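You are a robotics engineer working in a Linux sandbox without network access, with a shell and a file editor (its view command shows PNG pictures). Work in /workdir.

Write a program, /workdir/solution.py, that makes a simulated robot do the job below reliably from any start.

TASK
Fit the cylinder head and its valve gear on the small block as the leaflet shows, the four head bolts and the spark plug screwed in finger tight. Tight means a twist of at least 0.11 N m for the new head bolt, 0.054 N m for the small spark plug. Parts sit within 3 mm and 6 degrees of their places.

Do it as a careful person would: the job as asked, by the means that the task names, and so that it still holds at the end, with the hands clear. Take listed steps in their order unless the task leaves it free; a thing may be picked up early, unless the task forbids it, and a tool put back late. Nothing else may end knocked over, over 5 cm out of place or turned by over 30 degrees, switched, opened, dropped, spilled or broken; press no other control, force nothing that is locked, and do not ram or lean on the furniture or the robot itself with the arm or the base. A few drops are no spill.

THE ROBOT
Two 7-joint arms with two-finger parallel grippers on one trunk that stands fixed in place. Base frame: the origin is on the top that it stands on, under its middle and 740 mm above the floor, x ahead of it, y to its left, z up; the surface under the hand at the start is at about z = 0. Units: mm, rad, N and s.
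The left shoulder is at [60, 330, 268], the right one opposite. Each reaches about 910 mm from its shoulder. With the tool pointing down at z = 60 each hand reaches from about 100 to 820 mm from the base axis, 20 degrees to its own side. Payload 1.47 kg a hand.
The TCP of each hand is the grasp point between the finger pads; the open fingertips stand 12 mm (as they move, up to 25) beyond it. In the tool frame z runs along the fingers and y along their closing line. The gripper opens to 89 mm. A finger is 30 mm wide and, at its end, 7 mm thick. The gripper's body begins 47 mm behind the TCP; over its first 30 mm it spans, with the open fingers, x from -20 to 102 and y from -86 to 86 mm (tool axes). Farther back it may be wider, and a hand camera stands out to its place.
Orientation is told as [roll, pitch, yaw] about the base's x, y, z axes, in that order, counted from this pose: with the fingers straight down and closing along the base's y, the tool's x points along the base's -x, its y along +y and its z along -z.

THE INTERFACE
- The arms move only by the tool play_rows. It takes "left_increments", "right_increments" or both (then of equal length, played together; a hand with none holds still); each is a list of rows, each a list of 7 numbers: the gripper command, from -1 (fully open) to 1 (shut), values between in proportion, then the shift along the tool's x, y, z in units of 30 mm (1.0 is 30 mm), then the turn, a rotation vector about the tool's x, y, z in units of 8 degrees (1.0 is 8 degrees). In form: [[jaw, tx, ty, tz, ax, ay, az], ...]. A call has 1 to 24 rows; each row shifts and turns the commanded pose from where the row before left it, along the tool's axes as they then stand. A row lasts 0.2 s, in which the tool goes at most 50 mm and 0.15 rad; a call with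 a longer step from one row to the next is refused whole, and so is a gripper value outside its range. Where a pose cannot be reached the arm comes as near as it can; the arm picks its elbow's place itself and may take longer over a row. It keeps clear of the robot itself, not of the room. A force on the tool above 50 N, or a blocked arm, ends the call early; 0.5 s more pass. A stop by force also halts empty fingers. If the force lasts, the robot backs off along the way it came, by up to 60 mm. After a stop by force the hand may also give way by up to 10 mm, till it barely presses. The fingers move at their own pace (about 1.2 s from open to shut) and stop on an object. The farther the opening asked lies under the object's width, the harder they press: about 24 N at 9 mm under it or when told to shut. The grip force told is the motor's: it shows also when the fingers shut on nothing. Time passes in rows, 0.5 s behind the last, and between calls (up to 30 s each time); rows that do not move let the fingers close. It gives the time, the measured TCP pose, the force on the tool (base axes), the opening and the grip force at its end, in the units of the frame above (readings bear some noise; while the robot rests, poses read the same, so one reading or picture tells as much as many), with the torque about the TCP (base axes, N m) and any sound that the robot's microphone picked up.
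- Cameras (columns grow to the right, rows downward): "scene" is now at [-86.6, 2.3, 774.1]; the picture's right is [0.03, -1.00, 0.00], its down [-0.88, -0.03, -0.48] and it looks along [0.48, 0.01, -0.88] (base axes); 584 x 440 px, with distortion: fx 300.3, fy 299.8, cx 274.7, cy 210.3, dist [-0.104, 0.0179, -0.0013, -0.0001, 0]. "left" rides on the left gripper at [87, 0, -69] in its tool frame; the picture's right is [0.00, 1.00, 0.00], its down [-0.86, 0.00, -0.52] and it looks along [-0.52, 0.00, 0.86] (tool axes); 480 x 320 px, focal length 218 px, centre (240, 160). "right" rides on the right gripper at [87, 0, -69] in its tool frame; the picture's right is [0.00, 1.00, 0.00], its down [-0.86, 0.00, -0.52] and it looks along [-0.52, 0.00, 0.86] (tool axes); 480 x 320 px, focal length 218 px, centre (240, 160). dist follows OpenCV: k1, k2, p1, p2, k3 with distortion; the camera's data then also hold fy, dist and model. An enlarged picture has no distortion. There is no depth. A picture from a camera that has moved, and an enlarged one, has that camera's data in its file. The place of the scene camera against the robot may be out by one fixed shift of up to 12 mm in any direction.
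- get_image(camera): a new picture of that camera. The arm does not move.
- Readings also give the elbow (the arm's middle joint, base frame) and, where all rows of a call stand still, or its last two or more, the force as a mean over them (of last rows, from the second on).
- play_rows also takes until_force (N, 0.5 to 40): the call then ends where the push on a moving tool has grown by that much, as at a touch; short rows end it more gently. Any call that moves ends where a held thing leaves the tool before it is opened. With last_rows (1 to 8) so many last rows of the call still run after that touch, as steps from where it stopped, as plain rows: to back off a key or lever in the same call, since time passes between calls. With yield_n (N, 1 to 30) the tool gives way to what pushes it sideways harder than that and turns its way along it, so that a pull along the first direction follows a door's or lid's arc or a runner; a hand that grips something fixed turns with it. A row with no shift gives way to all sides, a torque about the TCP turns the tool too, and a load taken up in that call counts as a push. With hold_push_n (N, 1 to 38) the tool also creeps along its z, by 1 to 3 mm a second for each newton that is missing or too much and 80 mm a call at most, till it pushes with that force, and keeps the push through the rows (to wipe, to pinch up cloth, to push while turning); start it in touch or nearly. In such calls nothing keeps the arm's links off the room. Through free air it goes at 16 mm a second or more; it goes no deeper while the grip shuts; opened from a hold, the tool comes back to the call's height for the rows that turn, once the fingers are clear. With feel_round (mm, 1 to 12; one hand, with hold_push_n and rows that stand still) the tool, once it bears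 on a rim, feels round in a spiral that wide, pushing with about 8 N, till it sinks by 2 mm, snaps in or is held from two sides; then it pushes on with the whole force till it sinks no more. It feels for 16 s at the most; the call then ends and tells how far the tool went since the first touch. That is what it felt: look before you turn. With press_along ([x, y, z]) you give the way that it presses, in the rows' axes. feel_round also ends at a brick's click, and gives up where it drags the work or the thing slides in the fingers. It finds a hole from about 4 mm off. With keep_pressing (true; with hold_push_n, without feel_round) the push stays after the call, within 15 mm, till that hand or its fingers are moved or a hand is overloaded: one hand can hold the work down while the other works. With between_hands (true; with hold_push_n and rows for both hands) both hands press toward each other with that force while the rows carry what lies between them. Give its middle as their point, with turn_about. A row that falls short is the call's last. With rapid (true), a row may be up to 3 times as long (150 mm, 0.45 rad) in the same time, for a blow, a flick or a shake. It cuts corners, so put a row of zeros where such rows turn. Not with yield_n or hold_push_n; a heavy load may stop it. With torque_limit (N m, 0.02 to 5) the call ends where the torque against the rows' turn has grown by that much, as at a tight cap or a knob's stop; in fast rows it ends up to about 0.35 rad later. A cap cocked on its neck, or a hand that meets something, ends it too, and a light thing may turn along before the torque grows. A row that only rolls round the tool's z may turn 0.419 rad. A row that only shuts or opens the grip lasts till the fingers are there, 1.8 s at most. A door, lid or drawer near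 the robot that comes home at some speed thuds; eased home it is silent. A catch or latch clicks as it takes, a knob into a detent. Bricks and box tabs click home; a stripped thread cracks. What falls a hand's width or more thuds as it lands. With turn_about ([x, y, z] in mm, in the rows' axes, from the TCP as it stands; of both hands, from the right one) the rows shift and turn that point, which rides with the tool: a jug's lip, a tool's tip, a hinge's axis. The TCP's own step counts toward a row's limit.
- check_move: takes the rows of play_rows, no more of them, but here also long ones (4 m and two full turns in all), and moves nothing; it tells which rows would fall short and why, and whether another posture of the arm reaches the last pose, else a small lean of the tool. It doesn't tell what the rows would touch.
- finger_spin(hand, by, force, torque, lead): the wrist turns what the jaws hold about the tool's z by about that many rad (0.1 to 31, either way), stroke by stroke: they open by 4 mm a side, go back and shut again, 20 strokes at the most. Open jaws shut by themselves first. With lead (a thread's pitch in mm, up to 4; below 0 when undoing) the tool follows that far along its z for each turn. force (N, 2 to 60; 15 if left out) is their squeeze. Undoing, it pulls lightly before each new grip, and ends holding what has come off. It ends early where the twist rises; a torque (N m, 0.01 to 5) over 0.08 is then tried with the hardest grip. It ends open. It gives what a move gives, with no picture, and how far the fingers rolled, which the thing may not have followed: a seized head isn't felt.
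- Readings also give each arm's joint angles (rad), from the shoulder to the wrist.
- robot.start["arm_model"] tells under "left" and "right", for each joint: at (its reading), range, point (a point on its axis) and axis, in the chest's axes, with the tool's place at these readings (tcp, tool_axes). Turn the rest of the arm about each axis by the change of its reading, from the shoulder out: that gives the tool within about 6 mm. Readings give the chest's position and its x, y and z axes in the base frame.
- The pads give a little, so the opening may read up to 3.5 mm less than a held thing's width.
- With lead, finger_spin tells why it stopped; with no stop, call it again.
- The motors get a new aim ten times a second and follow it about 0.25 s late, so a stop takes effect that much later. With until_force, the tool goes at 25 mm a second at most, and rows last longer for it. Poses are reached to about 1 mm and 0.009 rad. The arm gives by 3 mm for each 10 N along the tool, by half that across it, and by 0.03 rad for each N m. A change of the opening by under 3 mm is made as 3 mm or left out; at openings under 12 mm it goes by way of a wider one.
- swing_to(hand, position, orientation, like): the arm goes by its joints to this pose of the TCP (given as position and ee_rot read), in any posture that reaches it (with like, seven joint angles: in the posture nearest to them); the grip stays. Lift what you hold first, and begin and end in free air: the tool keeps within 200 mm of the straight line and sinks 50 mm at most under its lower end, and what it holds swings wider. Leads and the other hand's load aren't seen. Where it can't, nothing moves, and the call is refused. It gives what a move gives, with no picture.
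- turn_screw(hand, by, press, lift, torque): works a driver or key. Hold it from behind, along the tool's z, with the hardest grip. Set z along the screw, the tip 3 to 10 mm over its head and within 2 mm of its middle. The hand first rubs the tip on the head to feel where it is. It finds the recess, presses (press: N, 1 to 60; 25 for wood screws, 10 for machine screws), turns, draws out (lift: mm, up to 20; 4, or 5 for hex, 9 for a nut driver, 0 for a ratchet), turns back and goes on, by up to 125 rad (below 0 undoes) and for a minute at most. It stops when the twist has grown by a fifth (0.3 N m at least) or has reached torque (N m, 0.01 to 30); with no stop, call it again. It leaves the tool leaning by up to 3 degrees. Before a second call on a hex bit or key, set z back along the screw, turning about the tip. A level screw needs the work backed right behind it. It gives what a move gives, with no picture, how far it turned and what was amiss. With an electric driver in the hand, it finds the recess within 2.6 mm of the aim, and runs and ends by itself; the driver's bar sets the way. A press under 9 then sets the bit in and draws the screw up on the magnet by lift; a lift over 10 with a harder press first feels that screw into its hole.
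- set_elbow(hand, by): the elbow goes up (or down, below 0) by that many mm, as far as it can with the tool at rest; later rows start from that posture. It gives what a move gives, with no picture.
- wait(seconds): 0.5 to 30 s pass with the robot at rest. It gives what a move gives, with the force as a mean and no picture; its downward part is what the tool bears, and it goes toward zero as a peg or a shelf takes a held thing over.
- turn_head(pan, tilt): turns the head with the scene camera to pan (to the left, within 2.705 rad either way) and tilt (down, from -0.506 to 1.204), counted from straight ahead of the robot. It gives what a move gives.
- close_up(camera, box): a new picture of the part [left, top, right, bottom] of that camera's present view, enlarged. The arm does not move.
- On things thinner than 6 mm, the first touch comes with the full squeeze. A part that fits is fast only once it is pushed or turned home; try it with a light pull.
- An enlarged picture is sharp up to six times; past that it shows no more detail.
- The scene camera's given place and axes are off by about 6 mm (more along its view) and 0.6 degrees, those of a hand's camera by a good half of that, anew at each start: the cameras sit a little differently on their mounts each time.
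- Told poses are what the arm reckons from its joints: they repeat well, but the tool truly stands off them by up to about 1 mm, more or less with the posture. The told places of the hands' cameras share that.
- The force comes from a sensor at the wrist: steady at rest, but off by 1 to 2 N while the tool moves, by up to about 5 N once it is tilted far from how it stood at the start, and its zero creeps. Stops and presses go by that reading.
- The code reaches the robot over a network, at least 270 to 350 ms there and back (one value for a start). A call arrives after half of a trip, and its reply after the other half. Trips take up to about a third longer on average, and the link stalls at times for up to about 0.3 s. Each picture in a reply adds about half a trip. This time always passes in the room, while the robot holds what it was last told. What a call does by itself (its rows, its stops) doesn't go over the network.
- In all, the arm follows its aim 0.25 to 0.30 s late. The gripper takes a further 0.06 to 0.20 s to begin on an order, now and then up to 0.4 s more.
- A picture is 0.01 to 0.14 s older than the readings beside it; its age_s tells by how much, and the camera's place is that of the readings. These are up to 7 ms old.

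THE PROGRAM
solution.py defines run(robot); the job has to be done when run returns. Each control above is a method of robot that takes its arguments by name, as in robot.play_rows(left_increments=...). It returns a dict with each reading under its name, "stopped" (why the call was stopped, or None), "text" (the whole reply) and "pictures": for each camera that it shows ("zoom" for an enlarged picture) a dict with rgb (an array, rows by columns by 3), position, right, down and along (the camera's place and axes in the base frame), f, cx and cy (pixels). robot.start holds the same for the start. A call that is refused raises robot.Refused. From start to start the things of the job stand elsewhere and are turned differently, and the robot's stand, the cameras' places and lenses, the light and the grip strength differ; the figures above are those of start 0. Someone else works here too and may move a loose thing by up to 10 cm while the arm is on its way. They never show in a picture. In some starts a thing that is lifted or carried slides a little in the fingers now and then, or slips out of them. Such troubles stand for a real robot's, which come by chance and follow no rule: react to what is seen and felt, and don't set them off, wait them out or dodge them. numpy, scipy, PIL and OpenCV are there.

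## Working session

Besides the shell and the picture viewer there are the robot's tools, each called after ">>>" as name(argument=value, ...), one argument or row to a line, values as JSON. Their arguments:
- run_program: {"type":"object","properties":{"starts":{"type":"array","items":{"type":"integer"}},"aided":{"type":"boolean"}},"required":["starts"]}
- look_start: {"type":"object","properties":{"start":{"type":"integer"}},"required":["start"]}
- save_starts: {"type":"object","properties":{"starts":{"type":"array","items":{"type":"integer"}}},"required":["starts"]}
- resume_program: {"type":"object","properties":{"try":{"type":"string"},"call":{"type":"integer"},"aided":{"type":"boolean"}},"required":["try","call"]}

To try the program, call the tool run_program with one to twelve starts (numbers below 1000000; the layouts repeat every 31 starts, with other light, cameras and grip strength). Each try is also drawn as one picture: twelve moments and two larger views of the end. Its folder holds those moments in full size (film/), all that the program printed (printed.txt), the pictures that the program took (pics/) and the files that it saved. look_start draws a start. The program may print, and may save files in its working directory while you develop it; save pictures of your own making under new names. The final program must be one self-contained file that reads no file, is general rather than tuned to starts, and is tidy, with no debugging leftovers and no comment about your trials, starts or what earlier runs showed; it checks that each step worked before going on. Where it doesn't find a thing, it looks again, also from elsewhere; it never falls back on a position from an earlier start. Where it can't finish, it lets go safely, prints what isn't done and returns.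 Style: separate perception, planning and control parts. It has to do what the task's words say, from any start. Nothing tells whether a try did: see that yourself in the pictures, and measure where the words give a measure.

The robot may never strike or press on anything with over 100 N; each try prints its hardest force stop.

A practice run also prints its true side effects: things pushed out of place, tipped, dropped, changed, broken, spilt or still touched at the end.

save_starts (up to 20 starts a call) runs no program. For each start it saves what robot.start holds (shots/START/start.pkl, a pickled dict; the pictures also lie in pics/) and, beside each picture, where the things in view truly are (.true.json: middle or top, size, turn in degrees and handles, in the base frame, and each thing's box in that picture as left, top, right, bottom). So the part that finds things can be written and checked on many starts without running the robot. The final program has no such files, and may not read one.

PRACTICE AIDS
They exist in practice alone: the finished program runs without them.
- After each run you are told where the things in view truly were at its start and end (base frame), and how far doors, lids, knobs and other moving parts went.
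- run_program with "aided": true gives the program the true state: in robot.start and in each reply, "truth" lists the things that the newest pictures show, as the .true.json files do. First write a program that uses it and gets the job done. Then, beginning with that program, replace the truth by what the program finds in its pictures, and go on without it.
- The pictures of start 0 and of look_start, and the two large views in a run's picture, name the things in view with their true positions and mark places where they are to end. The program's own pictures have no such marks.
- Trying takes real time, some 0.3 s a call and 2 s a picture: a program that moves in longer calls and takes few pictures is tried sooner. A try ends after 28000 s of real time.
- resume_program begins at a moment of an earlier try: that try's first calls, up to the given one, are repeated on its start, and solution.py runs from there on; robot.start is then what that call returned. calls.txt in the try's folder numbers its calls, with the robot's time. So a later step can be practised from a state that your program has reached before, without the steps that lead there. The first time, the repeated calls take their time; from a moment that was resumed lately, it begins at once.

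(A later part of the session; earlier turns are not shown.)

View /workdir/pics/m.png

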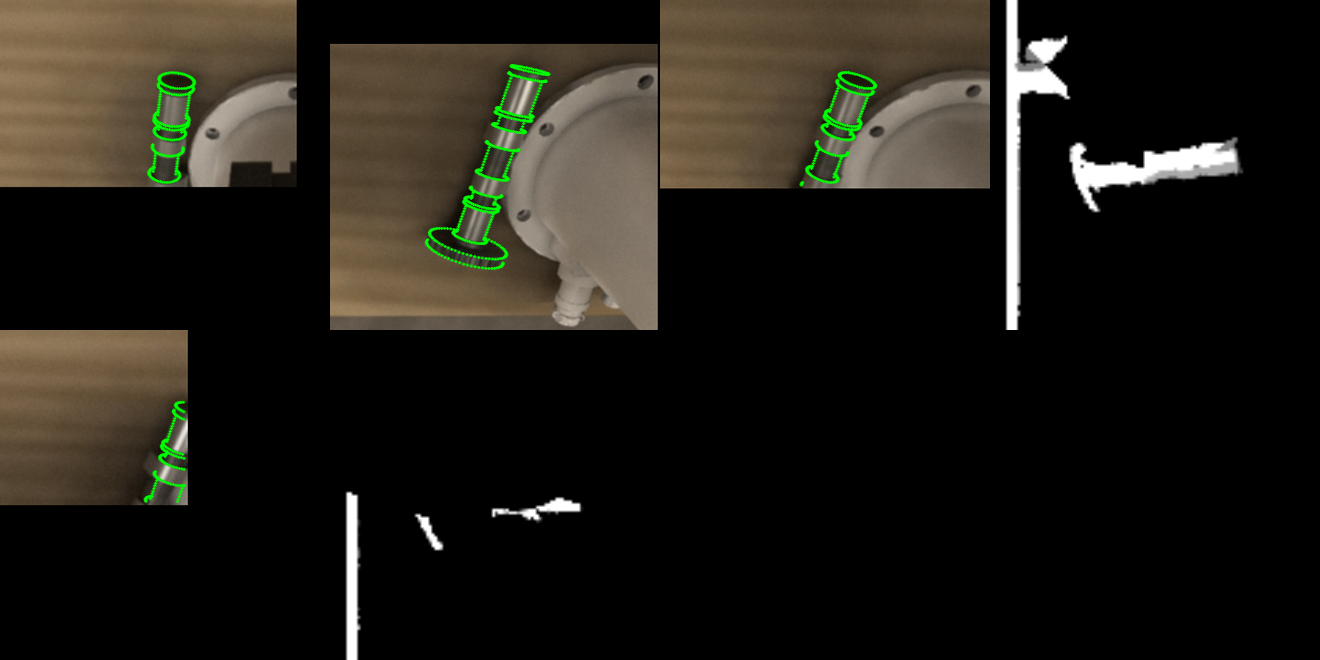

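```bash
cd /workdir; wc -l src/*.py dev/x_log.py dev/x_slip.py; cat src/a_geometry.py src/b0_robot.py src/b1_kit.py
```

```text
   105 src/a_geometry.py
    29 src/b0_robot.py
   288 src/b1_kit.py
   123 src/c1_view.py
   201 src/c2_fit.py
   164 src/c3_search.py
   155 src/c4_scene.py
   375 src/d1_plan.py
   109 src/d2_routes.py
   366 src/e_control.py
   415 src/f_job.py
    88 dev/x_log.py
    37 dev/x_slip.py
  2455 total
"""Fits the cylinder head and its valve gear on the block.

The file has five parts: geometry, the kit, perception, planning, control, and the job that ties
them together. Lengths are in mm and angles in degrees unless a name says otherwise.
"""
from collections import Counter
from contextlib import suppress
from copy import copy
from dataclasses import dataclass, replace
from functools import lru_cache
from heapq import heappop, heappush
from itertools import islice, product

import cv2
import numpy as np
from scipy import ndimage
from scipy.optimize import least_squares
from scipy.spatial.transform import Rotation


# ----------------------------------------------------------------------------------------------
# Geometry
# ----------------------------------------------------------------------------------------------

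X, Y, Z = np.eye(3)
TOOL_DOWN = np.diag([-1.0, 1.0, -1.0])


def rotation(axis, angle):
    return Rotation.from_rotvec(np.radians(angle) * np.asarray(axis, float)).as_matrix()


def heading(angle):
    return np.array([np.cos(np.radians(angle)), np.sin(np.radians(angle)), 0.0])


def bearing(vector):
    return float(np.degrees(np.arctan2(vector[1], vector[0])))


def wrap(angle, period=360.0):
    return (angle + period / 2) % period - period / 2


def unit(vectors):
    return vectors / np.maximum(np.linalg.norm(vectors, axis=-1, keepdims=True), 1e-9)


def apart(a, b):
    """Level distance between two points."""
    return float(np.hypot(a[0] - b[0], a[1] - b[1]))


def off_segment(point, a, b):
    """Level distance from a point to the stretch between two others."""
    along = (b - a)[:2]
    return apart(point, a[:2] + along * np.clip((point - a)[:2] @ along / max(along @ along, 1e-9), 0, 1))


class Pose:
    """A rigid placement: origin p and axes R (columns)."""

    def __init__(self, p=(0, 0, 0), R=None):
        self.p = np.array(p, float)
        self.R = np.eye(3) if R is None else np.array(R, float)

    @classmethod
    def level(cls, p, yaw=0.0):
        return cls(p, rotation(Z, yaw))

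    @classmethod
    def tool(cls, p, yaw):
        """A tool that points straight down."""
        return cls(p, rotation(Z, yaw) @ TOOL_DOWN)

    def __call__(self, points):
        return np.asarray(points, float) @ self.R.T + self.p

    def __matmul__(self, other):
        return Pose(self(other.p), self.R @ other.R)

    def inverse(self):
        return Pose(-self.R.T @ self.p, self.R.T)

    def shifted(self, by):
        return Pose(self.p + by, self.R)

    def turned(self, axis, angle, about=None):
        about, turn = self.p if about is None else about, rotation(axis, angle)
        return Pose(about + turn @ (self.p - about), turn @ self.R)

    def turn_to(self, other):
        """Rotation vector in degrees, in the outer axes, that takes these axes to the other's."""
        return np.degrees(Rotation.from_matrix(other.R @ self.R.T).as_rotvec())

    @property
    def tilt(self):
        """Angle between the own z and the vertical line."""
        return float(np.degrees(np.arccos(min(1.0, abs(self.R[2, 2])))))

    @property
    def yaw(self):
        """Yaw of a part, or of a tool, once its lean is taken out."""
        R = self.R @ TOOL_DOWN if self.R[2, 2] < 0 else self.R
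        return bearing([R[0, 0] + R[1, 1], R[1, 0] - R[0, 1]])


# ----------------------------------------------------------------------------------------------
# What is known beforehand: the robot and the kit
# ----------------------------------------------------------------------------------------------

SIDE_SIGN = {'left': 1, 'right': -1}
SHOULDER = {side: np.array([60.0, 330.0 * sign, 0.0]) for side, sign in SIDE_SIGN.items()}
OTHER_SIDE = {'left': 'right', 'right': 'left'}
MAST = np.zeros(3)
ROBOT_FEET = [(MAST, 50.0)] + [(shoulder, 63.0) for shoulder in SHOULDER.values()]
FULL_OPENING = 88.7
HALF_FINGER = 15.0
HAND_FOCAL = 218.0
HAND_CAMERA = Pose((87, 0, -69), np.transpose([[0, 1, 0], [-0.856, 0, -0.517], [-0.517, 0, 0.856]]))


def fingertip(width):
    """How far the fingertips stand beyond the TCP at this opening; the fingers swing on 55 mm links."""
    return float(np.sqrt(55 ** 2 - (width / 2 - 8.9) ** 2) - 30.04)


def plain_yaw(side, place):
    """The tool's yaw with the wrist in the middle of its range: the camera is on the side away from the shoulder."""
    return bearing(place - SHOULDER[side]) + 180


def wrist_twist(side, tool):
    return wrap(tool.yaw - plain_yaw(side, tool.p))


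def line(a, b):
    """Rows of (point, tangent) along a straight edge."""
    a, b = np.array(a, float), np.array(b, float)
    count = max(3, int(np.linalg.norm(b - a) / 1.6))
    shares = (np.arange(count)[:, None] + 0.5) / count
    return np.stack([a + shares * (b - a), np.tile(unit(b - a), (count, 1))], 1)


def ring(centre, radius, axis=Z):
    angles = np.linspace(0, 2 * np.pi, int(np.clip(5 * radius, 24, 64)), endpoint=False)[:, None]
    outward = np.cos(angles) * np.cross(axis, Y) + np.sin(angles) * Y
    return np.stack([centre + radius * outward, np.cross(axis, outward)], 1)


def border(x, y, z, corner=0.5):
    """The sides of a level rectangle that spans these ranges, without its rounded corners."""
    return np.vstack([line((x[0] + corner, at, z), (x[1] - corner, at, z)) for at in y]
                     + [line((at, y[0] + corner, z), (at, y[1] - corner, z)) for at in x])


def hexagon(z, radius):
    """A level hexagon with corners on the y axis."""
    corners = [radius * heading(angle) + z * Z for angle in range(30, 391, 60)]
    return np.vstack([line(a, b) for a, b in zip(corners, corners[1:])])


class Box:
    SKIN = 0.35

    def __init__(self, x, y, z):
        self.low, self.high = np.transpose([x, y, z]).astype(float)
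        self.corners = np.array([(a, b, c) for a in x for b in y for c in z], float)

    def _excess(self, points):
        return np.maximum(self.low - points, points - self.high)

    def distance(self, points):
        """The mm from each point to the surface; below 0 inside."""
        excess = self._excess(points)
        return np.linalg.norm(np.maximum(excess, 0), axis=-1) + np.minimum(excess.max(-1), 0)

    def surface(self, pitch):
        steps = [np.linspace(a, b, int(np.ceil((b - a) / pitch)) + 1) for a, b in zip(self.low, self.high)]
        points = np.stack(np.meshgrid(*steps), -1).reshape(-1, 3)
        return points[Box._excess(self, points).max(1) > -1e-6]

    def span(self, starts, ways):
        """Where rays enter and leave what lies under the skin."""
        meets = (np.array([[self.low + self.SKIN], [self.high - self.SKIN]]) - starts) / (ways + 1e-9)
        return meets.min(0).max(1), meets.max(0).min(1)

    def outline(self, eye):
        return []


class Rod(Box):
    """A cylinder along an axis, between two stations on it. A `plain` one has a smooth wall."""

    def __init__(self, radius, first, last, axis=Z, centre=(0, 0, 0), plain=True):
        self.radius, self.axis, self.plain = radius, axis, plain
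        self.ends = np.array([centre + first * axis, centre + last * axis], float)
        super().__init__(*(self.ends + radius * np.outer([-1, 1], 1 - axis)).T)
        self.corners = np.vstack([ring(end, radius, axis)[::2, 0] for end in self.ends])

    def _excess(self, points):
        radial = np.linalg.norm((points - self.ends[0]) * (1 - self.axis), axis=-1) - self.radius
        return np.stack([radial, super()._excess(points) @ self.axis], -1)

    def span(self, starts, ways):
        enters, leaves = super().span(starts, ways)
        starts, ways = (starts - self.ends[0]) * (1 - self.axis), ways * (1 - self.axis)
        a, b = (ways ** 2).sum(1) + 1e-9, (starts * ways).sum(1)
        root = np.sqrt(np.maximum(b ** 2 - a * ((starts ** 2).sum(1) - (self.radius - self.SKIN) ** 2), 0))
        return np.maximum(enters, (-b - root) / a), np.minimum(leaves, (-b + root) / a)

    def outline(self, eye):
        """The two lines along which the wall turns away from an eye."""
        across = np.cross(self.axis, unit(eye - self.ends.mean(0)))
        if not self.plain or np.linalg.norm(across) < 0.2:
            return []
        return [line(*(self.ends + side * self.radius * unit(across))) for side in (-1, 1)]


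def lobe(ends, angle, heel=8.8, reach=8.4, nose=4.5):
    """The solids and the edges of a cam lobe on the x axis, its nose so many degrees from z."""
    out, sine = rotation(X, angle) @ Z, (heel - nose) / reach
    flanks = [sine * out + side * np.sqrt(1 - sine ** 2) * np.cross(X, out) for side in (-1, 1)]
    edges = []
    for centre in np.outer(ends, X):
        back, front = ring(centre, heel, X), ring(centre + reach * out, nose, X)
        edges += [back[back[:, 0] @ out < sine * heel], front[front[:, 0] @ out > reach + sine * nose]]
        edges += [line(centre + heel * flank, centre + reach * out + nose * flank) for flank in flanks]
    middle = Rod((heel + nose) / 2, *ends, X, reach / 2 * out, plain=False)
    return [Rod(heel, *ends, X), middle, Rod(nose, *ends, X, reach * out)], edges


@dataclass(eq=False)
class Kind:
    """A kind of part in its own frame, in which z is up when the part is fitted."""
    name: str
    count: int
    material: str
    solids: list                    # its bulk, the piece that it is first known by ahead of the others
    edges: list                     # its sharp edges
    period: float = 0.0             # the turn about z that leaves it alike; 0 for any
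    stand: float = 0.0              # the height of the rack that it is laid out on
    laid_out: tuple = (Pose(),)     # its usual poses over the bench
    fallen: tuple = ()              # the other poses that it can come to rest in
    fallen_edges: tuple = ()        # the edges that show in those poses, if they are others
    hollow: Box = None              # what is cut out of its underside

    def __post_init__(self):
        self.edges, self.fallen_edges = np.vstack(self.edges), np.vstack(self.fallen_edges or self.edges)
        self.corners = np.vstack([solid.corners for solid in self.solids])
        self.middle = (self.corners.min(0) + self.corners.max(0)) / 2
        self.radius = float(np.linalg.norm(self.corners - self.middle, axis=1).max())


def lying(radius, length, slope=0.0):
    """The pose of a round part on its side, with its lower end this far above the bench."""
    return Pose((0, length / 2, radius), rotation(X, 90 - slope))


DECK = 80.0
BOLT_HOLES = [(-38, 20), (38, -20), (38, 20), (-38, -20)]
DOWEL_HOLES = [(-45, 35), (24, -35)]
BORES = [(-14, 0), (14, 0)]
PLUG_HOLE = (0, -27)
TOWER_TOPS = [(x, y) for x in ((-46.75, -29.25), (29.25, 46.75)) for y in ((-28, -8), (8, 28))]
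SHAFT_STEPS = [(8, -45, -25.2), (6.5, -23.1, -16.2), (6.5, -5.8, 11.7), (6.5, 22.2, 29.1), (8, 31.3, 51.1)]
COLLARS = [(-49, -45), (-25.2, -23.1), (29.1, 31.3), (51.1, 55)]
LOBE_ANGLES = {(-16.2, -5.8): -48, (11.7, 22.2): 48}
CAP_TOP = [border((-8.75, 8.75), (-28, 28), 14), ring((0, -20, 14), 5.1), ring((0, 20, 14), 5.1)]
DOWEL_GLINT = [line((x, 4.9, 2), (x, 4.9, 22)) for x in (-1.1, 1.1)]      # along its top as it lies
PLATE = Box((-98, 98), (-64, 64), (0, 8))
LETTERING = Box((-24, 24), (-64, -47), (0, 24))

BLOCK = Kind(
    'block', 1, 'plate',
    [PLATE, Box((-62, 62), (-47, 47), (8, DECK))]
    + [Rod(9, 8, 16, centre=(x, y, 0), plain=False) for x in (-85, 85) for y in (-50, 50)],
    [border((-59, 59), (-44, 44), DECK, 6), ring((0, 0, DECK), 26)]
    + [ring((*at, DECK), 5.1) for at in BOLT_HOLES] + [ring((*at, DECK), 5.5) for at in DOWEL_HOLES],
    period=360)
DOWEL = Kind(
    'dowel', 2, 'steel', [Rod(5, 0, 24)], [ring(24 * Z, 3.9), ring(Z, 5)],
    fallen=(lying(5, 24),), fallen_edges=(ring(24 * Z, 3.9), ring(0 * Z, 3.9), *DOWEL_GLINT))
GASKET = Kind(
    'gasket', 1, 'orange', [Box((-59, 59), (-44, 44), (0, 2))],
    [border((-59, 59), (-44, 44), 2, 6), ring(2 * Z, 26)]
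    + [ring((*at, 2), 5.1) for at in BOLT_HOLES] + [ring((*at, 2), 6) for at in DOWEL_HOLES],
    period=360, stand=6, laid_out=(Pose(14 * Z),), fallen=(Pose(),))
HEAD = Kind(
    'head', 1, 'steel',
    [Box((-59, 59), (-44, 44), (0, 20)), Box((-30, 30), (-15, 15), (19, 31))]
    + [Box(x, y, (19, 46)) for x, y in TOWER_TOPS] + [Box(x, (-9, 9), (19, 37)) for x, _ in TOWER_TOPS[::2]],
    [border((-59, 59), (-44, 44), 20, 6), ring((*PLUG_HOLE, 20), 5.4)]
    + [ring((*at, 20), 6) for at in DOWEL_HOLES] + [ring((*at, 31), 11.9) for at in BORES]
    + [ring((*at, 46), 5.1) for at in BOLT_HOLES] + [border(x, y, 46) for x, y in TOWER_TOPS],
    period=360)
SPRING = Kind('spring', 2, 'blue', [Rod(8.5, 1, 21)], [ring(21 * Z, 8.5), ring(21 * Z, 6), ring(Z, 8.5)],
              fallen=(lying(8.5, 22),))
TAPPET = Kind(
    'tappet', 2, 'steel', [Rod(11, 0, 16.5)], [ring(16.5 * Z, 10.4)], fallen=(lying(11, 16.5),),
    fallen_edges=(ring(16.5 * Z, 10.4), ring(0 * Z, 10.6), ring(0 * Z, 9.8), ring(15 * Z, 9.4)),
    hollow=Rod(10.3, -1, 15.5))
CAMSHAFT = Kind(
    'camshaft', 1, 'steel',
    [Rod(*step, X) for step in SHAFT_STEPS] + [Rod(9.7, *ends, X, plain=False) for ends in COLLARS]
    + [Rod(8.8, *ends, X, plain=False) for ends in LOBE_ANGLES] + [Rod(22.6, -55, -49, X, plain=False)],
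    [ring(x * X, 22.6, X) for x in (-55, -49)] + [ring(x * X, 9.7, X) for x in np.ravel(COLLARS)[1:]]
    + [ring(x * X, 8.8, X) for ends in LOBE_ANGLES for x in ends],
    period=360, stand=16, laid_out=(Pose(16.6 * Z, rotation(Y, 7.0)), Pose(26 * Z)))
LOBES = [Kind('lobe', 1, 'steel', *lobe(ends, angle)) for ends, angle in LOBE_ANGLES.items()]
CAP = Kind(
    'cap', 2, 'steel', [Box((-8.75, 8.75), (-28, 28), (0, 14))], CAP_TOP,
    period=180, fallen=(Pose(8.75 * Z, rotation(Y, 90)),),
    fallen_edges=(*CAP_TOP, ring(-20 * Y, 5.1), ring(20 * Y, 5.1),
                  *(border((-8.75, 8.75), y, 0) for y in ((-28, -8.2), (8.2, 28))),
                  *(arc[arc[:, 0, 2] > 0] for arc in (ring(x * X, 8.2, X) for x in (-8.75, 8.75))),
                  *(line((x, y, 0), (x, y, 14)) for x in (-8.5, 8.5) for y in (-27.7, 27.7))),
    hollow=Rod(8.8, -10, 10, X))
WASHER = Kind('washer', 4, 'brass', [Rod(9, 0, 3, plain=False)], [ring(3 * Z, 9), ring(3 * Z, 5)],
              stand=10, laid_out=(Pose(14.3 * Z),), fallen=(Pose(), lying(9, 3)),
              fallen_edges=tuple(ring(z * Z, radius) for z in (0, 3) for radius in (5, 9)))
BOLT = Kind('bolt', 4, 'steel', [Rod(7, 75, 85, plain=False), Rod(9, 73, 75, plain=False), Rod(4, 0, 73)],
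            [hexagon(85, 8.05), ring(74 * Z, 9), ring(0 * Z, 3.6)],
            period=60, stand=42, laid_out=(Pose(6 * Z),), fallen=(lying(4, 85, 3.9),))
PLUG = Kind(
    'plug', 1, 'steel',
    [Rod(5.5, 48, 64), Rod(6, 32, 48), Rod(3, 64, 74), Rod(8, 24, 32, plain=False), Rod(7.3, 12, 24), Rod(4.5, 0, 12)],
    [ring(74 * Z, 2.5), ring(64 * Z, 5.3), ring(0 * Z, 4.2)],
    stand=18, laid_out=(Pose(6 * Z),), fallen=(lying(7.5, 74),),
    fallen_edges=tuple(ring(z * Z, r) for z, r in ((0, 4.2), (12, 7.2), (23.5, 7.7), (32, 7.7), (65, 4.5), (74, 2.5))))
WIDE_KINDS = (HEAD, GASKET, CAMSHAFT, CAP)
SQUAT_KINDS = (TAPPET, CAP, WASHER)     # let go aslant or a little above the bench, these still fall flat
LOOSE_KINDS = (*WIDE_KINDS, TAPPET, SPRING, WASHER, BOLT, PLUG, DOWEL)


@dataclass(eq=False)
class Part:
    kind: Kind
    pose: Pose

    @property
    def middle(self):
        return self.pose(self.kind.middle)

    @property
    def corners(self):
        return self.pose(self.kind.corners)

    @property
    def period(self):
        """The turn about the vertical that leaves it alike; 0 for any."""
        return 360 if self.pose.tilt > 30 else self.kind.period

    @property
    def upright(self):
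        return self.pose.R[2, 2] > 0.87

    @property
    def on_stand(self):
        return self.kind.stand > 0 and self.upright and abs(self.pose.p[2] - self.kind.laid_out[-1].p[2]) < 4

    @property
    def on_side(self):
        return self.kind is not CAMSHAFT and self.pose.tilt > 30

    @property
    def on_block(self):
        return self.middle[2] > DECK - 15

    def outline(self, eye):
        """Points and tangents of its edges and round walls for an eye, leaving out what is sunk in its rack."""
        own_eye = self.pose.inverse()(eye)
        edges = self.kind.edges if self.upright else self.kind.fallen_edges
        rows = np.vstack([edges] + [row for solid in self.kind.solids for row in solid.outline(own_eye)])
        points, tangents = self.pose(rows[:, 0]), rows[:, 1] @ self.pose.R.T
        above = (points[:, 2] > self.kind.stand) | (not self.on_stand)
        return points[above], tangents[above]

    def hides(self, points, eye):
        inverse = self.pose.inverse()
        rays = inverse(points), unit(inverse(eye) - inverse(points))
        enters, leaves = np.maximum(np.swapaxes([solid.span(*rays) for solid in self.kind.solids], 0, 1), 0)
        first, last = self.kind.hollow.span(*rays) if self.kind.hollow else (np.inf, 0)
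        return np.any((leaves > enters) & ((first > enters) | (last < leaves)), 0)

    def distance(self, points):
        own = self.pose.inverse()(points)
        return np.min([solid.distance(own) for solid in self.kind.solids], 0)

    def overlaps(self, other):
        core = self.pose(np.vstack([(solid.corners + solid.corners.mean(0)) / 2 for solid in self.kind.solids]))
        return min(self.distance(other.middle), other.distance(self.middle), other.distance(core).min()) < 0

    def moved(self, by):
        return Part(self.kind, by @ self.pose)

    def turned(self, axis, angle):
        return Part(self.kind, self.pose.turned(axis, angle, self.middle))


@lru_cache(maxsize=None)
def fingers(width):
    """The fingers and their links at this opening, in the tool's frame."""
    tip, half = fingertip(width), width / 2
    pieces = [(HALF_FINGER, half, half + 7, tip - 9, tip), (HALF_FINGER, half, half + 13.5, tip - 45, tip - 8),
              (17, half, half + 28, tip - 56, tip - 44), (17, half, half + 39, tip - 62, tip - 53),
              (20, 0, half + 48, -77, tip - 61)]
    solids = [Box((-x, x), sorted((sign * a, sign * b)), z) for x, a, b, *z in pieces for sign in (-1, 1)]
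    return Kind('fingers', 1, '', solids, [np.zeros((0, 2, 3))])


HAND_BODY = [Box((-37, 37), (-50, 50), (-130, -65)), Box((-55, -33), (-30, 30), (-125, -80)),
             Box((37, 106), (-24, 24), (-100, -60))]
HAND_CORNERS = np.vstack([solid.surface(30) for solid in fingers(40).solids + HAND_BODY])


@lru_cache(maxsize=None)
def hand_points(width):
    """Points all over the hand at this opening, in the tool's frame."""
    solids = fingers(width).solids
    groups = (solids[:4], 5), (solids[4:], 12), (HAND_BODY, 20)
    return np.vstack([solid.surface(pitch) for group, pitch in groups for solid in group])
```

```bash
cd /workdir; cat src/c1_view.py src/c2_fit.py src/c3_search.py
```

```text
# ----------------------------------------------------------------------------------------------
# Perception: pictures
# ----------------------------------------------------------------------------------------------

@dataclass
class Camera:
    """What is learnt about a hand's camera on this run."""
    mount: Pose = Pose()        # its true place, counted from its told place
    wood: np.ndarray = None     # the bench's hue as it sees it


class View:
    """An enlarged picture with its pinhole camera, and the hand that may hide some of it."""

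    def __init__(self, picture, camera, hand):
        self.rgb, self.f = picture['rgb'], picture['f']
        self.centre = np.array([picture['cx'], picture['cy']]) - 0.5
        self.told = Pose(picture['position'], np.transpose([picture[k] for k in ('right', 'down', 'along')]))
        self.camera, self.hand = camera, hand
        self._fields = {}

    @property
    def eye(self):
        return self.told @ self.camera.mount

    def project(self, points):
        eye = self.eye
        q = (np.asarray(points, float) - eye.p) @ eye.R
        return self.centre + self.f * q[..., :2] / np.maximum(q[..., 2:], 1.0)

    def scale(self, point):
        """Pixels per mm at a point."""
        eye = self.eye
        return self.f / max(1.0, float((point - eye.p) @ eye.R[:, 2]))

    def inside(self, pixels, margin=2.0):
        height, width = self.rgb.shape[:2]
        return ((pixels >= margin) & (pixels <= [width - 1 - margin, height - 1 - margin])).all(-1)

    def shows(self, point, radius=0.0):
        """Whether the ball round a point lies in the picture; with a radius below 0, whether it touches it."""
        return bool(self.inside(self.project(point), radius * self.scale(point)))

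    def sample(self, image, pixels):
        pixels = np.asarray(pixels, np.float32)
        return cv2.remap(image, pixels[..., 0], pixels[..., 1], cv2.INTER_LINEAR, borderMode=cv2.BORDER_REPLICATE)

    def smooth(self, blur):
        return cv2.GaussianBlur(self.rgb.astype(np.float32), (0, 0), blur)

    def colours(self):
        """Logarithmic brightness, and the hue as red against blue and as red and blue against green."""
        red, green, blue = cv2.split(np.log(self.smooth(1.2) + 6))
        return (red + green + blue) / 3, cv2.merge([red - blue, (red + blue) / 2 - green])

    def material(self, name):
        """The pixels that have a material's colour."""
        if name not in self._fields:
            light, hue = self.colours()
            warm, purple = cv2.split(hue - self.camera.wood.astype(np.float32))
            bench = (np.hypot(warm / 0.17, purple / 0.03) < 1) & (light > 3.4)
            rack = (warm > -0.08) & (warm < 0.45) & (purple > 0.025)
            plate = (warm < -0.48) & (light > 3)
            self._fields.update(
                {'any': np.ones_like(bench), 'not bare': ~(bench | plate)}, ground=bench | rack | plate, plate=plate,
                steel=(warm < -0.15) & (warm > -0.56) & (purple > 0),
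                blue=(warm < -0.7) & (purple > 0.09),
                orange=warm > 0.25,
                brass=(purple < -0.06) & (warm > -0.25) & (light > 4.5))
        return self._fields[name]

    def edge_field(self, blur):
        """Per pixel the doubled direction of the colour's slope, of length near 1 on a clear edge."""
        blur = max(1.0, round(2 * blur) / 2)
        if blur not in self._fields:
            image = self.smooth(blur)
            gx, gy = cv2.Sobel(image, -1, 1, 0, scale=blur / 8), cv2.Sobel(image, -1, 0, 1, scale=blur / 8)
            xx, yy, xy = (gx * gx).sum(2), (gy * gy).sum(2), (gx * gy).sum(2)
            weight = xx + yy + (0.035 * (image.mean(2) + 25)) ** 2
            self._fields[blur] = cv2.merge([(xx - yy) / weight, 2 * xy / weight]).astype(np.float16)
        return self._fields[blur].astype(np.float32)


def bench_hue(views):
    """The commonest hue of the well lit pixels."""
    hues = np.vstack([hue[::4, ::4][light[::4, ::4] > 3.8] for light, hue in (view.colours() for view in views)])
    common = np.median(hues, 0)
    for radius in (0.2, 0.1, 0.08):
        common = np.median(hues[np.linalg.norm(hues - common, axis=1) < radius], 0)
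    return common


class Grid:
    """Square cells over a rectangle of the bench; arrays on it are indexed [y, x]."""

    def __init__(self, low, high, pitch):
        self.low, self.pitch = np.array(low[:2], float), pitch
        self.shape = tuple(int(count) for count in np.ceil((np.array(high[:2]) - self.low) / pitch)[::-1])

    def cells(self, points):
        return (np.asarray(points)[..., :2] - self.low) / self.pitch

    def place(self, cells):
        return self.low + self.pitch * np.asarray(cells, float)

    def read(self, array, points):
        column, row = np.moveaxis(np.clip(self.cells(points).round().astype(int), 0, np.array(self.shape[::-1]) - 1), -1, 0)
        return array[row, column]

    def fill(self, array, points, value):
        """Paints the convex hull of the points."""
        hull = cv2.convexHull((16 * self.cells(points)).round().astype(np.int32))
        return cv2.fillConvexPoly(array, hull, float(value), shift=4)

    def flatten(self, view, image, z):
        """An image of a view as it lies on the plane at height z; 0 where the view does not reach."""
        eye = view.eye
        lens = np.array([[view.f, 0, view.centre[0]], [0, view.f, view.centre[1]], [0, 0, 1]])
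        plane = np.transpose([self.pitch * X, self.pitch * Y, [*self.low, z] - eye.p])
        return cv2.warpPerspective(image.astype(np.float32), lens @ eye.R.T @ plane, self.shape[::-1],
                                   flags=cv2.INTER_LINEAR | cv2.WARP_INVERSE_MAP)


# ----------------------------------------------------------------------------------------------
# Perception: fitting a part's model to the edges in pictures
# ----------------------------------------------------------------------------------------------

def visible_edges(part, view, others):
    """The part's edge points that the view shows, with their pixels and their normals in the picture.

    Last comes the number of points that a wider picture from the same place would show.
    """
    eye = view.eye.p
    points, tangents = part.outline(eye)
    for other in (part, view.hand, *others):
        aside = np.linalg.norm(np.cross(other.middle - eye, unit(part.middle - eye)))
        if aside < other.kind.radius + part.kind.radius:
            clear = ~other.hides(points, eye)
            points, tangents = points[clear], tangents[clear]
    pixels = view.project(points)
    seen = view.inside(pixels)
    along = unit(view.project(points[seen] + 0.1 * tangents[seen]) - pixels[seen])
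    return points[seen], pixels[seen], along @ [[0, 1], [-1, 0]], len(points)


def share_in_sight(part, view, others):
    """How much of what a part shows to the camera is in the picture and not behind other things."""
    points, _ = part.outline(view.eye.p)
    return len(visible_edges(part, view, others)[0]) / max(1, np.count_nonzero(~part.hides(points, view.eye.p)))


def agreement(part, views, others=(), shifts=np.zeros((1, 3)), blur=0.4):
    """For each shift of the part, how well the pictures' edges run along the model's: about 0 to 1.

    The ends of a part on its side count as much as its flanks, or any straight edge would pass for it.
    """
    total, count, least = np.zeros(len(shifts)), 0, 12
    for view in views:
        points, pixels, normals, unhidden = visible_edges(part, view, others)
        if len(points):
            doubled = np.stack([normals[:, 0] ** 2 - normals[:, 1] ** 2, 2 * normals[:, 0] * normals[:, 1]], 1)
            thin = 1 + len(points) * len(shifts) // 600_000
            if part.on_side:
                common = doubled.mean(0)
                doubled = (doubled - common) / max(0.3, 1 - common @ common)
            field = view.edge_field(blur * view.scale(part.middle))
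            found = view.sample(field, view.project(points[::thin] + shifts[:, None]))
            total += thin * (found * doubled[::thin]).sum((1, 2))
            count, least = count + len(points), max(least, 0.8 * unhidden)
    return total / max(count, least)


def by_score(result):
    return result[0]


def align(part, views, others, reach, turns=(0,)):
    """The best of the level shifts within reach and of these turns, with its agreement."""
    pitch = max(0.7, reach / 12)
    steps = pitch * np.arange(-int(reach / pitch), int(reach / pitch) + 1)
    shifts = np.array([[x, y, 0] for x in steps for y in steps if np.hypot(x, y) <= reach])
    results = []
    for turn in turns:
        turned = part.turned(Z, turn)
        scores = agreement(turned, views, others, shifts, 0.8 * pitch)
        results.append((scores.max(), turned.moved(Pose(shifts[scores.argmax()]))))
    return max(results, key=by_score)


@dataclass
class Matches:
    """Model points, in the part's own frame, and the edges found for them in one view."""
    view: View
    points: np.ndarray
    pixels: np.ndarray
    normals: np.ndarray
    weights: np.ndarray

    def misses(self, pose):
        """By how many mm each model point misses its edge, weighted."""
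        return ((self.view.project(pose(self.points)) - self.pixels) * self.normals).sum(1) * self.weights


def match_edges(part, view, others, reach):
    """Looks across each visible model edge, as far as `reach`, for the clearest step in colour."""
    points, pixels, normals, _ = visible_edges(part, view, others)
    if not len(points):
        return None
    scale = view.scale(part.middle)
    span = max(2.5, reach * scale)
    offsets = np.linspace(-span, span, 21)
    pitch = offsets[1] - offsets[0]
    profiles = view.sample(view.smooth(max(0.8, span / 6)), pixels[:, None] + offsets[:, None] * normals[:, None])
    slopes = np.linalg.norm(np.gradient(profiles, axis=1), axis=2) / (profiles.mean((1, 2)) + 25)[:, None]
    rows, best = np.arange(len(points)), (slopes * (1 - 0.6 * (offsets / span) ** 2)).argmax(1).clip(1, 19)
    before, peak, after = (slopes[rows, best + step] for step in (-1, 0, 1))
    between = np.clip((after - before) / np.maximum(2 * (2 * peak - before - after), 1e-6), -1, 1)
    found = pixels + (offsets[best] + between * pitch)[:, None] * normals
    strength = peak / pitch * max(1.0, span / 6)
    weights = strength / np.hypot(strength, 0.04) * (peak >= 0.97 * np.maximum(before, after)) * view.inside(found)
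    return Matches(view, part.pose.inverse()(points), found, normals, weights / scale)


def moved(pose, about, freedoms, amounts):
    """The pose after so many steps of each freedom; a freedom is a shift and a turn about a point."""
    twist = np.asarray(amounts) @ freedoms
    return pose.turned(twist[3:], 1, about).shifted(twist[:3])


def freedoms_of(shifts=(), turns=()):
    """Ways to move, each as long as the move that is to be expected along it."""
    freedoms = np.array([[*shift, 0, 0, 0] for shift in shifts] + [[0, 0, 0, *turn] for turn in turns], float)
    return freedoms[freedoms.any(1)]


def refine(part, views, others, freedoms, reaches=(1.6, 1.0, 0.6), about=None):
    """Moves the part along its freedoms until its edges lie on those in the views."""
    start, about, amounts = part.pose, part.middle if about is None else about, np.zeros(len(freedoms))
    for reach in reaches:
        matches = [found for found in (match_edges(part, view, others, reach) for view in views) if found]

        def misses(trial):
            pose = moved(start, about, freedoms, trial)
            return np.concatenate([found.misses(pose) for found in matches] + [0.3 * trial])

        amounts = least_squares(misses, amounts, loss='cauchy', f_scale=reach / 4, max_nfev=12).x
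        part = Part(part.kind, moved(start, about, freedoms, amounts))
    return part


def best_views(views, part, count=3):
    """The views of a part from the few places that look down on it most steeply."""
    showing = [view for view in views if view.inside(view.project(part.outline(view.eye.p)[0])).mean() > 0.1]
    slants = [round(1 - unit(view.eye.p - part.middle)[2], 3) for view in showing]
    return [view for view, slant in zip(showing, slants) if slant in sorted(set(slants))[:count]]


def locate(part, views, others=(), reach=6.0, turn=6.0, height_play=0.0, tip_play=0.0):
    """Finds a part near where it is thought to be. Gives the agreement and the part as found."""
    half = np.ptp(part.corners[:, :2], axis=0).max() / 2
    count = int(np.ceil(turn / np.degrees(1.8 / half))) if part.period else 0
    _, part = align(part, views, others, reach, turn / max(count, 1) * np.arange(-count, count + 1))
    freedoms = freedoms_of([3 * X, 3 * Y, height_play * Z], [6 * Z * bool(part.period), tip_play * X, tip_play * Y])
    part = refine(part, views, others, freedoms, ((4, 3) if height_play > 8 else ()) + (1.6, 1.0, 0.6))
    return float(agreement(part, views, others)[0]), part


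def locate_fallen(part, views, others, reach, turn):
    """Like `locate`, for a part that may also have come to rest on something, or with one side raised."""
    score, part = locate(part, views, others, reach, turn)
    guesses, size = [part], part.kind.radius
    for tipped in (part.turned(heading(angle), 6 + 120 / size) for angle in range(0, 360, 45)):
        guesses.append(tipped.moved(Pose((part.corners[:, 2].min() - tipped.corners[:, 2].min()) * Z)))
    aligned = sorted((align(guess, views, others, 8 + size / 6, (-5, 0, 5)) for guess in guesses), key=by_score)
    askew = [locate(guess, views, others, 3, 3, height_play=10, tip_play=5) for _, guess in aligned[-3:]]
    possible = [(better - 0.1, other) for better, other in askew if other.corners[:, 2].min() > -3]
    return max([(score, part), *possible], key=by_score)


def looks_like_hole(point, views):
    return any(view.sample(view.colours()[0], view.project(point[None, None])).item() < 4.3 for view in views)


def follow_slide(part, views, pivot, closing):
    """A held part as the views show it: between the pads it may have sunk, or swung about the closing line."""
    lever = np.linalg.norm(np.cross(part.corners - pivot, closing), axis=1).max()
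    sinkings, results = np.outer(np.arange(-1, 12), -Z), []
    for swing in np.linspace(-24, 24, 2 * int(lever / 4) + 5):
        swung = part.pose.turned(closing, swing, pivot)
        scores = agreement(Part(part.kind, swung), views, (), sinkings, 0.8)
        results.append((scores.max() - abs(swing) / 300, Part(part.kind, swung.shifted(sinkings[scores.argmax()]))))
    freedoms = freedoms_of([Z, 0.5 * np.cross(Z, closing), 0.3 * closing], [60 / lever * closing])
    still, slid = (refine(start, views, (), freedoms, (1.0, 0.6), pivot)
                   for start in (part, max(results, key=by_score)[1]))
    clearly = agreement(slid, views)[0] > max(0.3, agreement(still, views)[0] + 0.17)
    return slid if clearly and np.linalg.norm(slid.corners - part.corners, axis=1).max() > 2.5 else part


def right_way_up(part, views, others):
    """A level part with a hollow underside, upright or upside down as the views show it.

    The few edges of its top are also found on its underside, so that upright it has to win clearly.
    """
    results = [locate(guess, views, others, 1.5) for guess in (part, part.turned(part.pose.R[:, 1], 180))]
    return max(results, key=lambda result: result[0] - 0.11 * result[1].upright)[1]


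def read_roll(shaft, views, others):
    """The camshaft's pose, rolled about its axis to where the views show its lobes."""
    rolls = np.arange(-180, 180, 2.5)
    scores = np.zeros(len(rolls))
    for view in views:
        seen = refine(shaft, [view], others, freedoms_of([X, Y]))
        for index, roll in enumerate(rolls):
            for kind in LOBES:
                scores[index] += agreement(Part(kind, seen.pose @ Pose(R=rotation(X, roll))), [view], [seen, *others], blur=0.25)[0]
    return shaft.pose @ Pose(R=rotation(X, rolls[ndimage.gaussian_filter1d(scores, 1.5, mode='wrap').argmax()]))


def roll_of(pose):
    """By how much a level shaft's lobes are turned from pointing up."""
    return bearing([pose.R[2, 2], pose.R[2, 1]])


# ----------------------------------------------------------------------------------------------
# Perception: searching the bench
# ----------------------------------------------------------------------------------------------

BENCH = Grid((-40, -800), (760, 800), 2.0)


def blanked(view, parts):
    """1 where a view shows neither the hand nor these parts, else 0. Things may stand on the block's plate."""
    free = np.ones(view.rgb.shape[:2], np.uint8)
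    for part in (view.hand, *parts):
        if view.shows(part.middle, -part.kind.radius):
            for solid in part.kind.solids:
                if solid is not PLATE:
                    pixels = view.project(part.pose(solid.corners))
                    cv2.fillConvexPoly(free, cv2.convexHull(pixels.round().astype(np.int32)), 0)
    return cv2.erode(free, np.ones((5, 5)))


def material_map(views, material, z, known=()):
    """The share of the views that see a material at each cell of the plane at height z."""
    sums = np.zeros((*BENCH.shape, 2), np.float32)
    for view in views:
        free = blanked(view, known)
        sums += BENCH.flatten(view, cv2.merge([free, free * view.material(material)]), z)
    return sums[..., 1] / np.maximum(sums[..., 0], 0.5)


def signed_distance(mask):
    """For each cell of the bench the mm to the mask; below 0 inside it."""
    outside, inside = (cv2.distanceTransform(side.astype(np.uint8), cv2.DIST_L2, 5) for side in (~mask, mask))
    return BENCH.pitch * np.clip(outside - inside, -500, 500)


def find_clutter(views):
    """Where the bench ends, or bears something wider than any part: the leaflet, a bottle, the robot."""
    labels, _ = ndimage.label(material_map(views, 'ground', 0) > 0.2)
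    taken = labels != 1 + np.bincount(labels.ravel())[1:].argmax()
    core = (signed_distance(taken) < -54) | (signed_distance(labels == 0) < -30) & (material_map(views, 'any', 0) < 0.5)
    clutter = (taken & (signed_distance(core) < 80)).astype(np.uint8)
    for centre, radius in ROBOT_FEET:
        BENCH.fill(clutter, ring(centre, radius)[:, 0], 1)
    return clutter > 0


def likely_places(part, views, known, clutter, count):
    """The part, shifted and turned to where a patch of its colour has its size and shape."""
    solids = [part.pose(solid.corners) for solid in part.kind.solids]
    corners = np.vstack(solids)[:, :2]
    share = material_map(views, part.kind.material, solids[0][:, 2].max(), known)
    half = BENCH.pitch * np.ceil(np.hypot(*corners.T).max() / BENCH.pitch + 4)
    stamp = Grid([-half] * 2, [half + BENCH.pitch / 2] * 2, BENCH.pitch)
    rim_weight = 2.5 if part.kind.radius < 50 else 1.2
    yaws, scores = np.arange(0, max(part.period, 1), 10), []
    for yaw in yaws:
        inner = np.zeros(stamp.shape, np.float32)
        for points in solids:
            stamp.fill(inner, points @ rotation(Z, yaw).T, 1)
        rim = cv2.dilate(inner, np.ones((7, 7))) - inner
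        scores.append(cv2.filter2D(share ** 2, -1, inner / inner.sum() - rim_weight * rim / rim.sum()))
    tie_break = np.linspace(0, 1e-6, share.size).reshape(share.shape)
    best, best_yaw = np.max(scores, 0) + tie_break, yaws[np.argmax(scores, 0)]
    window = 2 * int(np.ptp(corners, axis=0).min() / 2 / BENCH.pitch + 1) + 1
    peaks = (best == ndimage.maximum_filter(best, window)) & (best > 0.02) & (signed_distance(clutter) > 4)
    rows, columns = np.nonzero(peaks)
    order = np.argsort(-best[rows, columns])[:count]
    return [Part(part.kind, Pose.level([*BENCH.place((column, row)), 0], best_yaw[row, column]) @ part.pose)
            for row, column in zip(rows[order], columns[order])]


def resting(part, known):
    """The part, lifted onto the block's plate where it would else be sunk in it."""
    corners = part.corners
    for block in (other for other in known if other.kind is BLOCK):
        own = block.pose.inverse()(corners)
        sunk = (PLATE.distance(own * [1, 1, 0] + Z) < -0.5) & (own[:, 2] < PLATE.high[2])
        feet = own[:, 2] < own[:, 2].min() + 2
        if sunk[feet].mean() > 0.6:
            return part.moved(Pose((PLATE.high[2] - own[:, 2].min()) * Z))
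        if sunk.any():
            return part.moved(Pose((PLATE.high[2] - own[sunk, 2].min()) / 2 * Z))
    return part


def search(kind, views, known, clutter, fallen=False):
    """The parts of a kind that the views show, apart from those known, each with its agreement, the best first."""
    results, reach = [], 5 + kind.radius / 10
    for pose in kind.laid_out + (kind.fallen if fallen else ()):
        guesses = likely_places(Part(kind, pose), views, known, clutter, kind.count + int(2 + 80 / kind.radius))
        for rank, guess in enumerate(resting(guess, known) for guess in guesses):
            near = best_views(views, guess)
            turn = 30 if guess.period == 60 else 90 if guess.on_side and kind.radius < 15 else 8
            for flip in ((0, 180) if guess.period == 360 else (0,)) if near else ():
                part = guess.turned(Z, flip)
                if fallen and rank <= kind.count and not part.on_stand:
                    score, part = locate_fallen(part, near, known, reach, turn)
                else:
                    score, part = locate(part, near, known, reach, turn, height_play=12 * (kind is BLOCK))
                results.append((score * min(1, 1.5 * sum(share_in_sight(part, view, known) for view in near)), part))
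    return distinct(results, known)


def colour_share(part, views):
    """How much of what the views show just inside a part's rim has its colour."""
    points = 0.8 * part.corners + 0.2 * part.middle
    return np.mean([view.sample(np.float32(view.material(part.kind.material)), view.project(points[None])) for view in views])


def search_work(kind, views, known):
    """Like `search`, but warier, for a part that has fallen onto the block or onto what is fitted there."""
    deck = next(part for part in known if part.kind is BLOCK).pose(DECK * Z)
    grid, guesses = Grid(deck - 75, deck + 75, max(1.5, kind.radius / 20)), []
    heights = np.zeros(grid.shape, np.float32)
    solids = [part.pose(solid.corners) for part in known for solid in part.kind.solids]
    for corners in sorted(solids, key=lambda corners: corners[:, 2].max()):
        grid.fill(heights, corners, corners[:, 2].max())
    rows, columns = np.nonzero(heights >= DECK)
    for pose in kind.fallen + ((Pose(8 * Z),) if kind is CAMSHAFT else () if kind.stand else (Pose(),)):
        for yaw in range(0, max(1, int(Part(kind, pose).period)), 6):
            part = Part(kind, Pose.level(deck, yaw) @ pose)
            rests = cv2.dilate(heights, grid.fill(np.zeros(grid.shape, np.uint8), 0.8 * part.corners + 0.2 * deck, 1))
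            shifts = np.column_stack([grid.place(np.transpose([columns, rows])), rests[rows, columns]]) - deck
            scores = agreement(part, views, (), shifts, grid.pitch / 1.5)
            for _ in range(6):
                best = shifts[scores.argmax()]
                guesses.append((scores.max(), part.moved(Pose(best))))
                scores[np.linalg.norm(shifts - best, axis=1) < 10] = 0
    if kind in WIDE_KINDS:
        results = [locate_fallen(part, views, known, 5, 4) for _, part in sorted(guesses, key=by_score)[-6:]]
        results += [locate_fallen(part.turned(part.pose.R[:, 2], 180), views, known, 2, 2) for _, part in results]
    else:
        results = [locate(part, views, known, 2, 4, height_play=2) for _, part in distinct(guesses, known)[:8]]
    return distinct([(0.85 * score, part) for score, part in results if colour_share(part, views) > 0.2], known)


def distinct(results, known):
    """The (agreement, part) pairs, the best first, without those that overlap a better or a known part."""
    found = []
    for score, part in sorted(results, key=by_score, reverse=True):
        if not any(part.overlaps(other) for other in [*known, *(better for _, better in found)]):
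            found.append((score, part))
    return found


def calibrate(camera, views, block):
    """Learns the camera's mount from views of the bare deck. Gives the block as this camera then sees it."""
    sightings = [(view, *locate(block, [view], reach=12, turn=2, height_play=12)) for view in views]
    matches = [match_edges(seen, view, (), 0.6) for view, score, seen in sightings if score > 0.7]
    spread = np.array([4, 4, 7, 0.4, 0.4, 0.4, 10, 10, 3])

    def block_pose(values):
        return Pose.level([block.pose.p[0] + values[6], block.pose.p[1] + values[7], 0], block.pose.yaw + values[8])

    def misses(values):
        camera.mount = Pose(values[:3], rotation(values[3:6], 1))
        return np.concatenate([found.misses(block_pose(values)) for found in matches] + [values / spread])

    values = least_squares(misses, np.zeros(9), loss='soft_l1', f_scale=0.5).x
    if len(matches) >= 3 and np.median(np.abs(misses(values))) < 0.5:
        return Part(BLOCK, block_pose(values))
    camera.mount = Pose()
    return None
```

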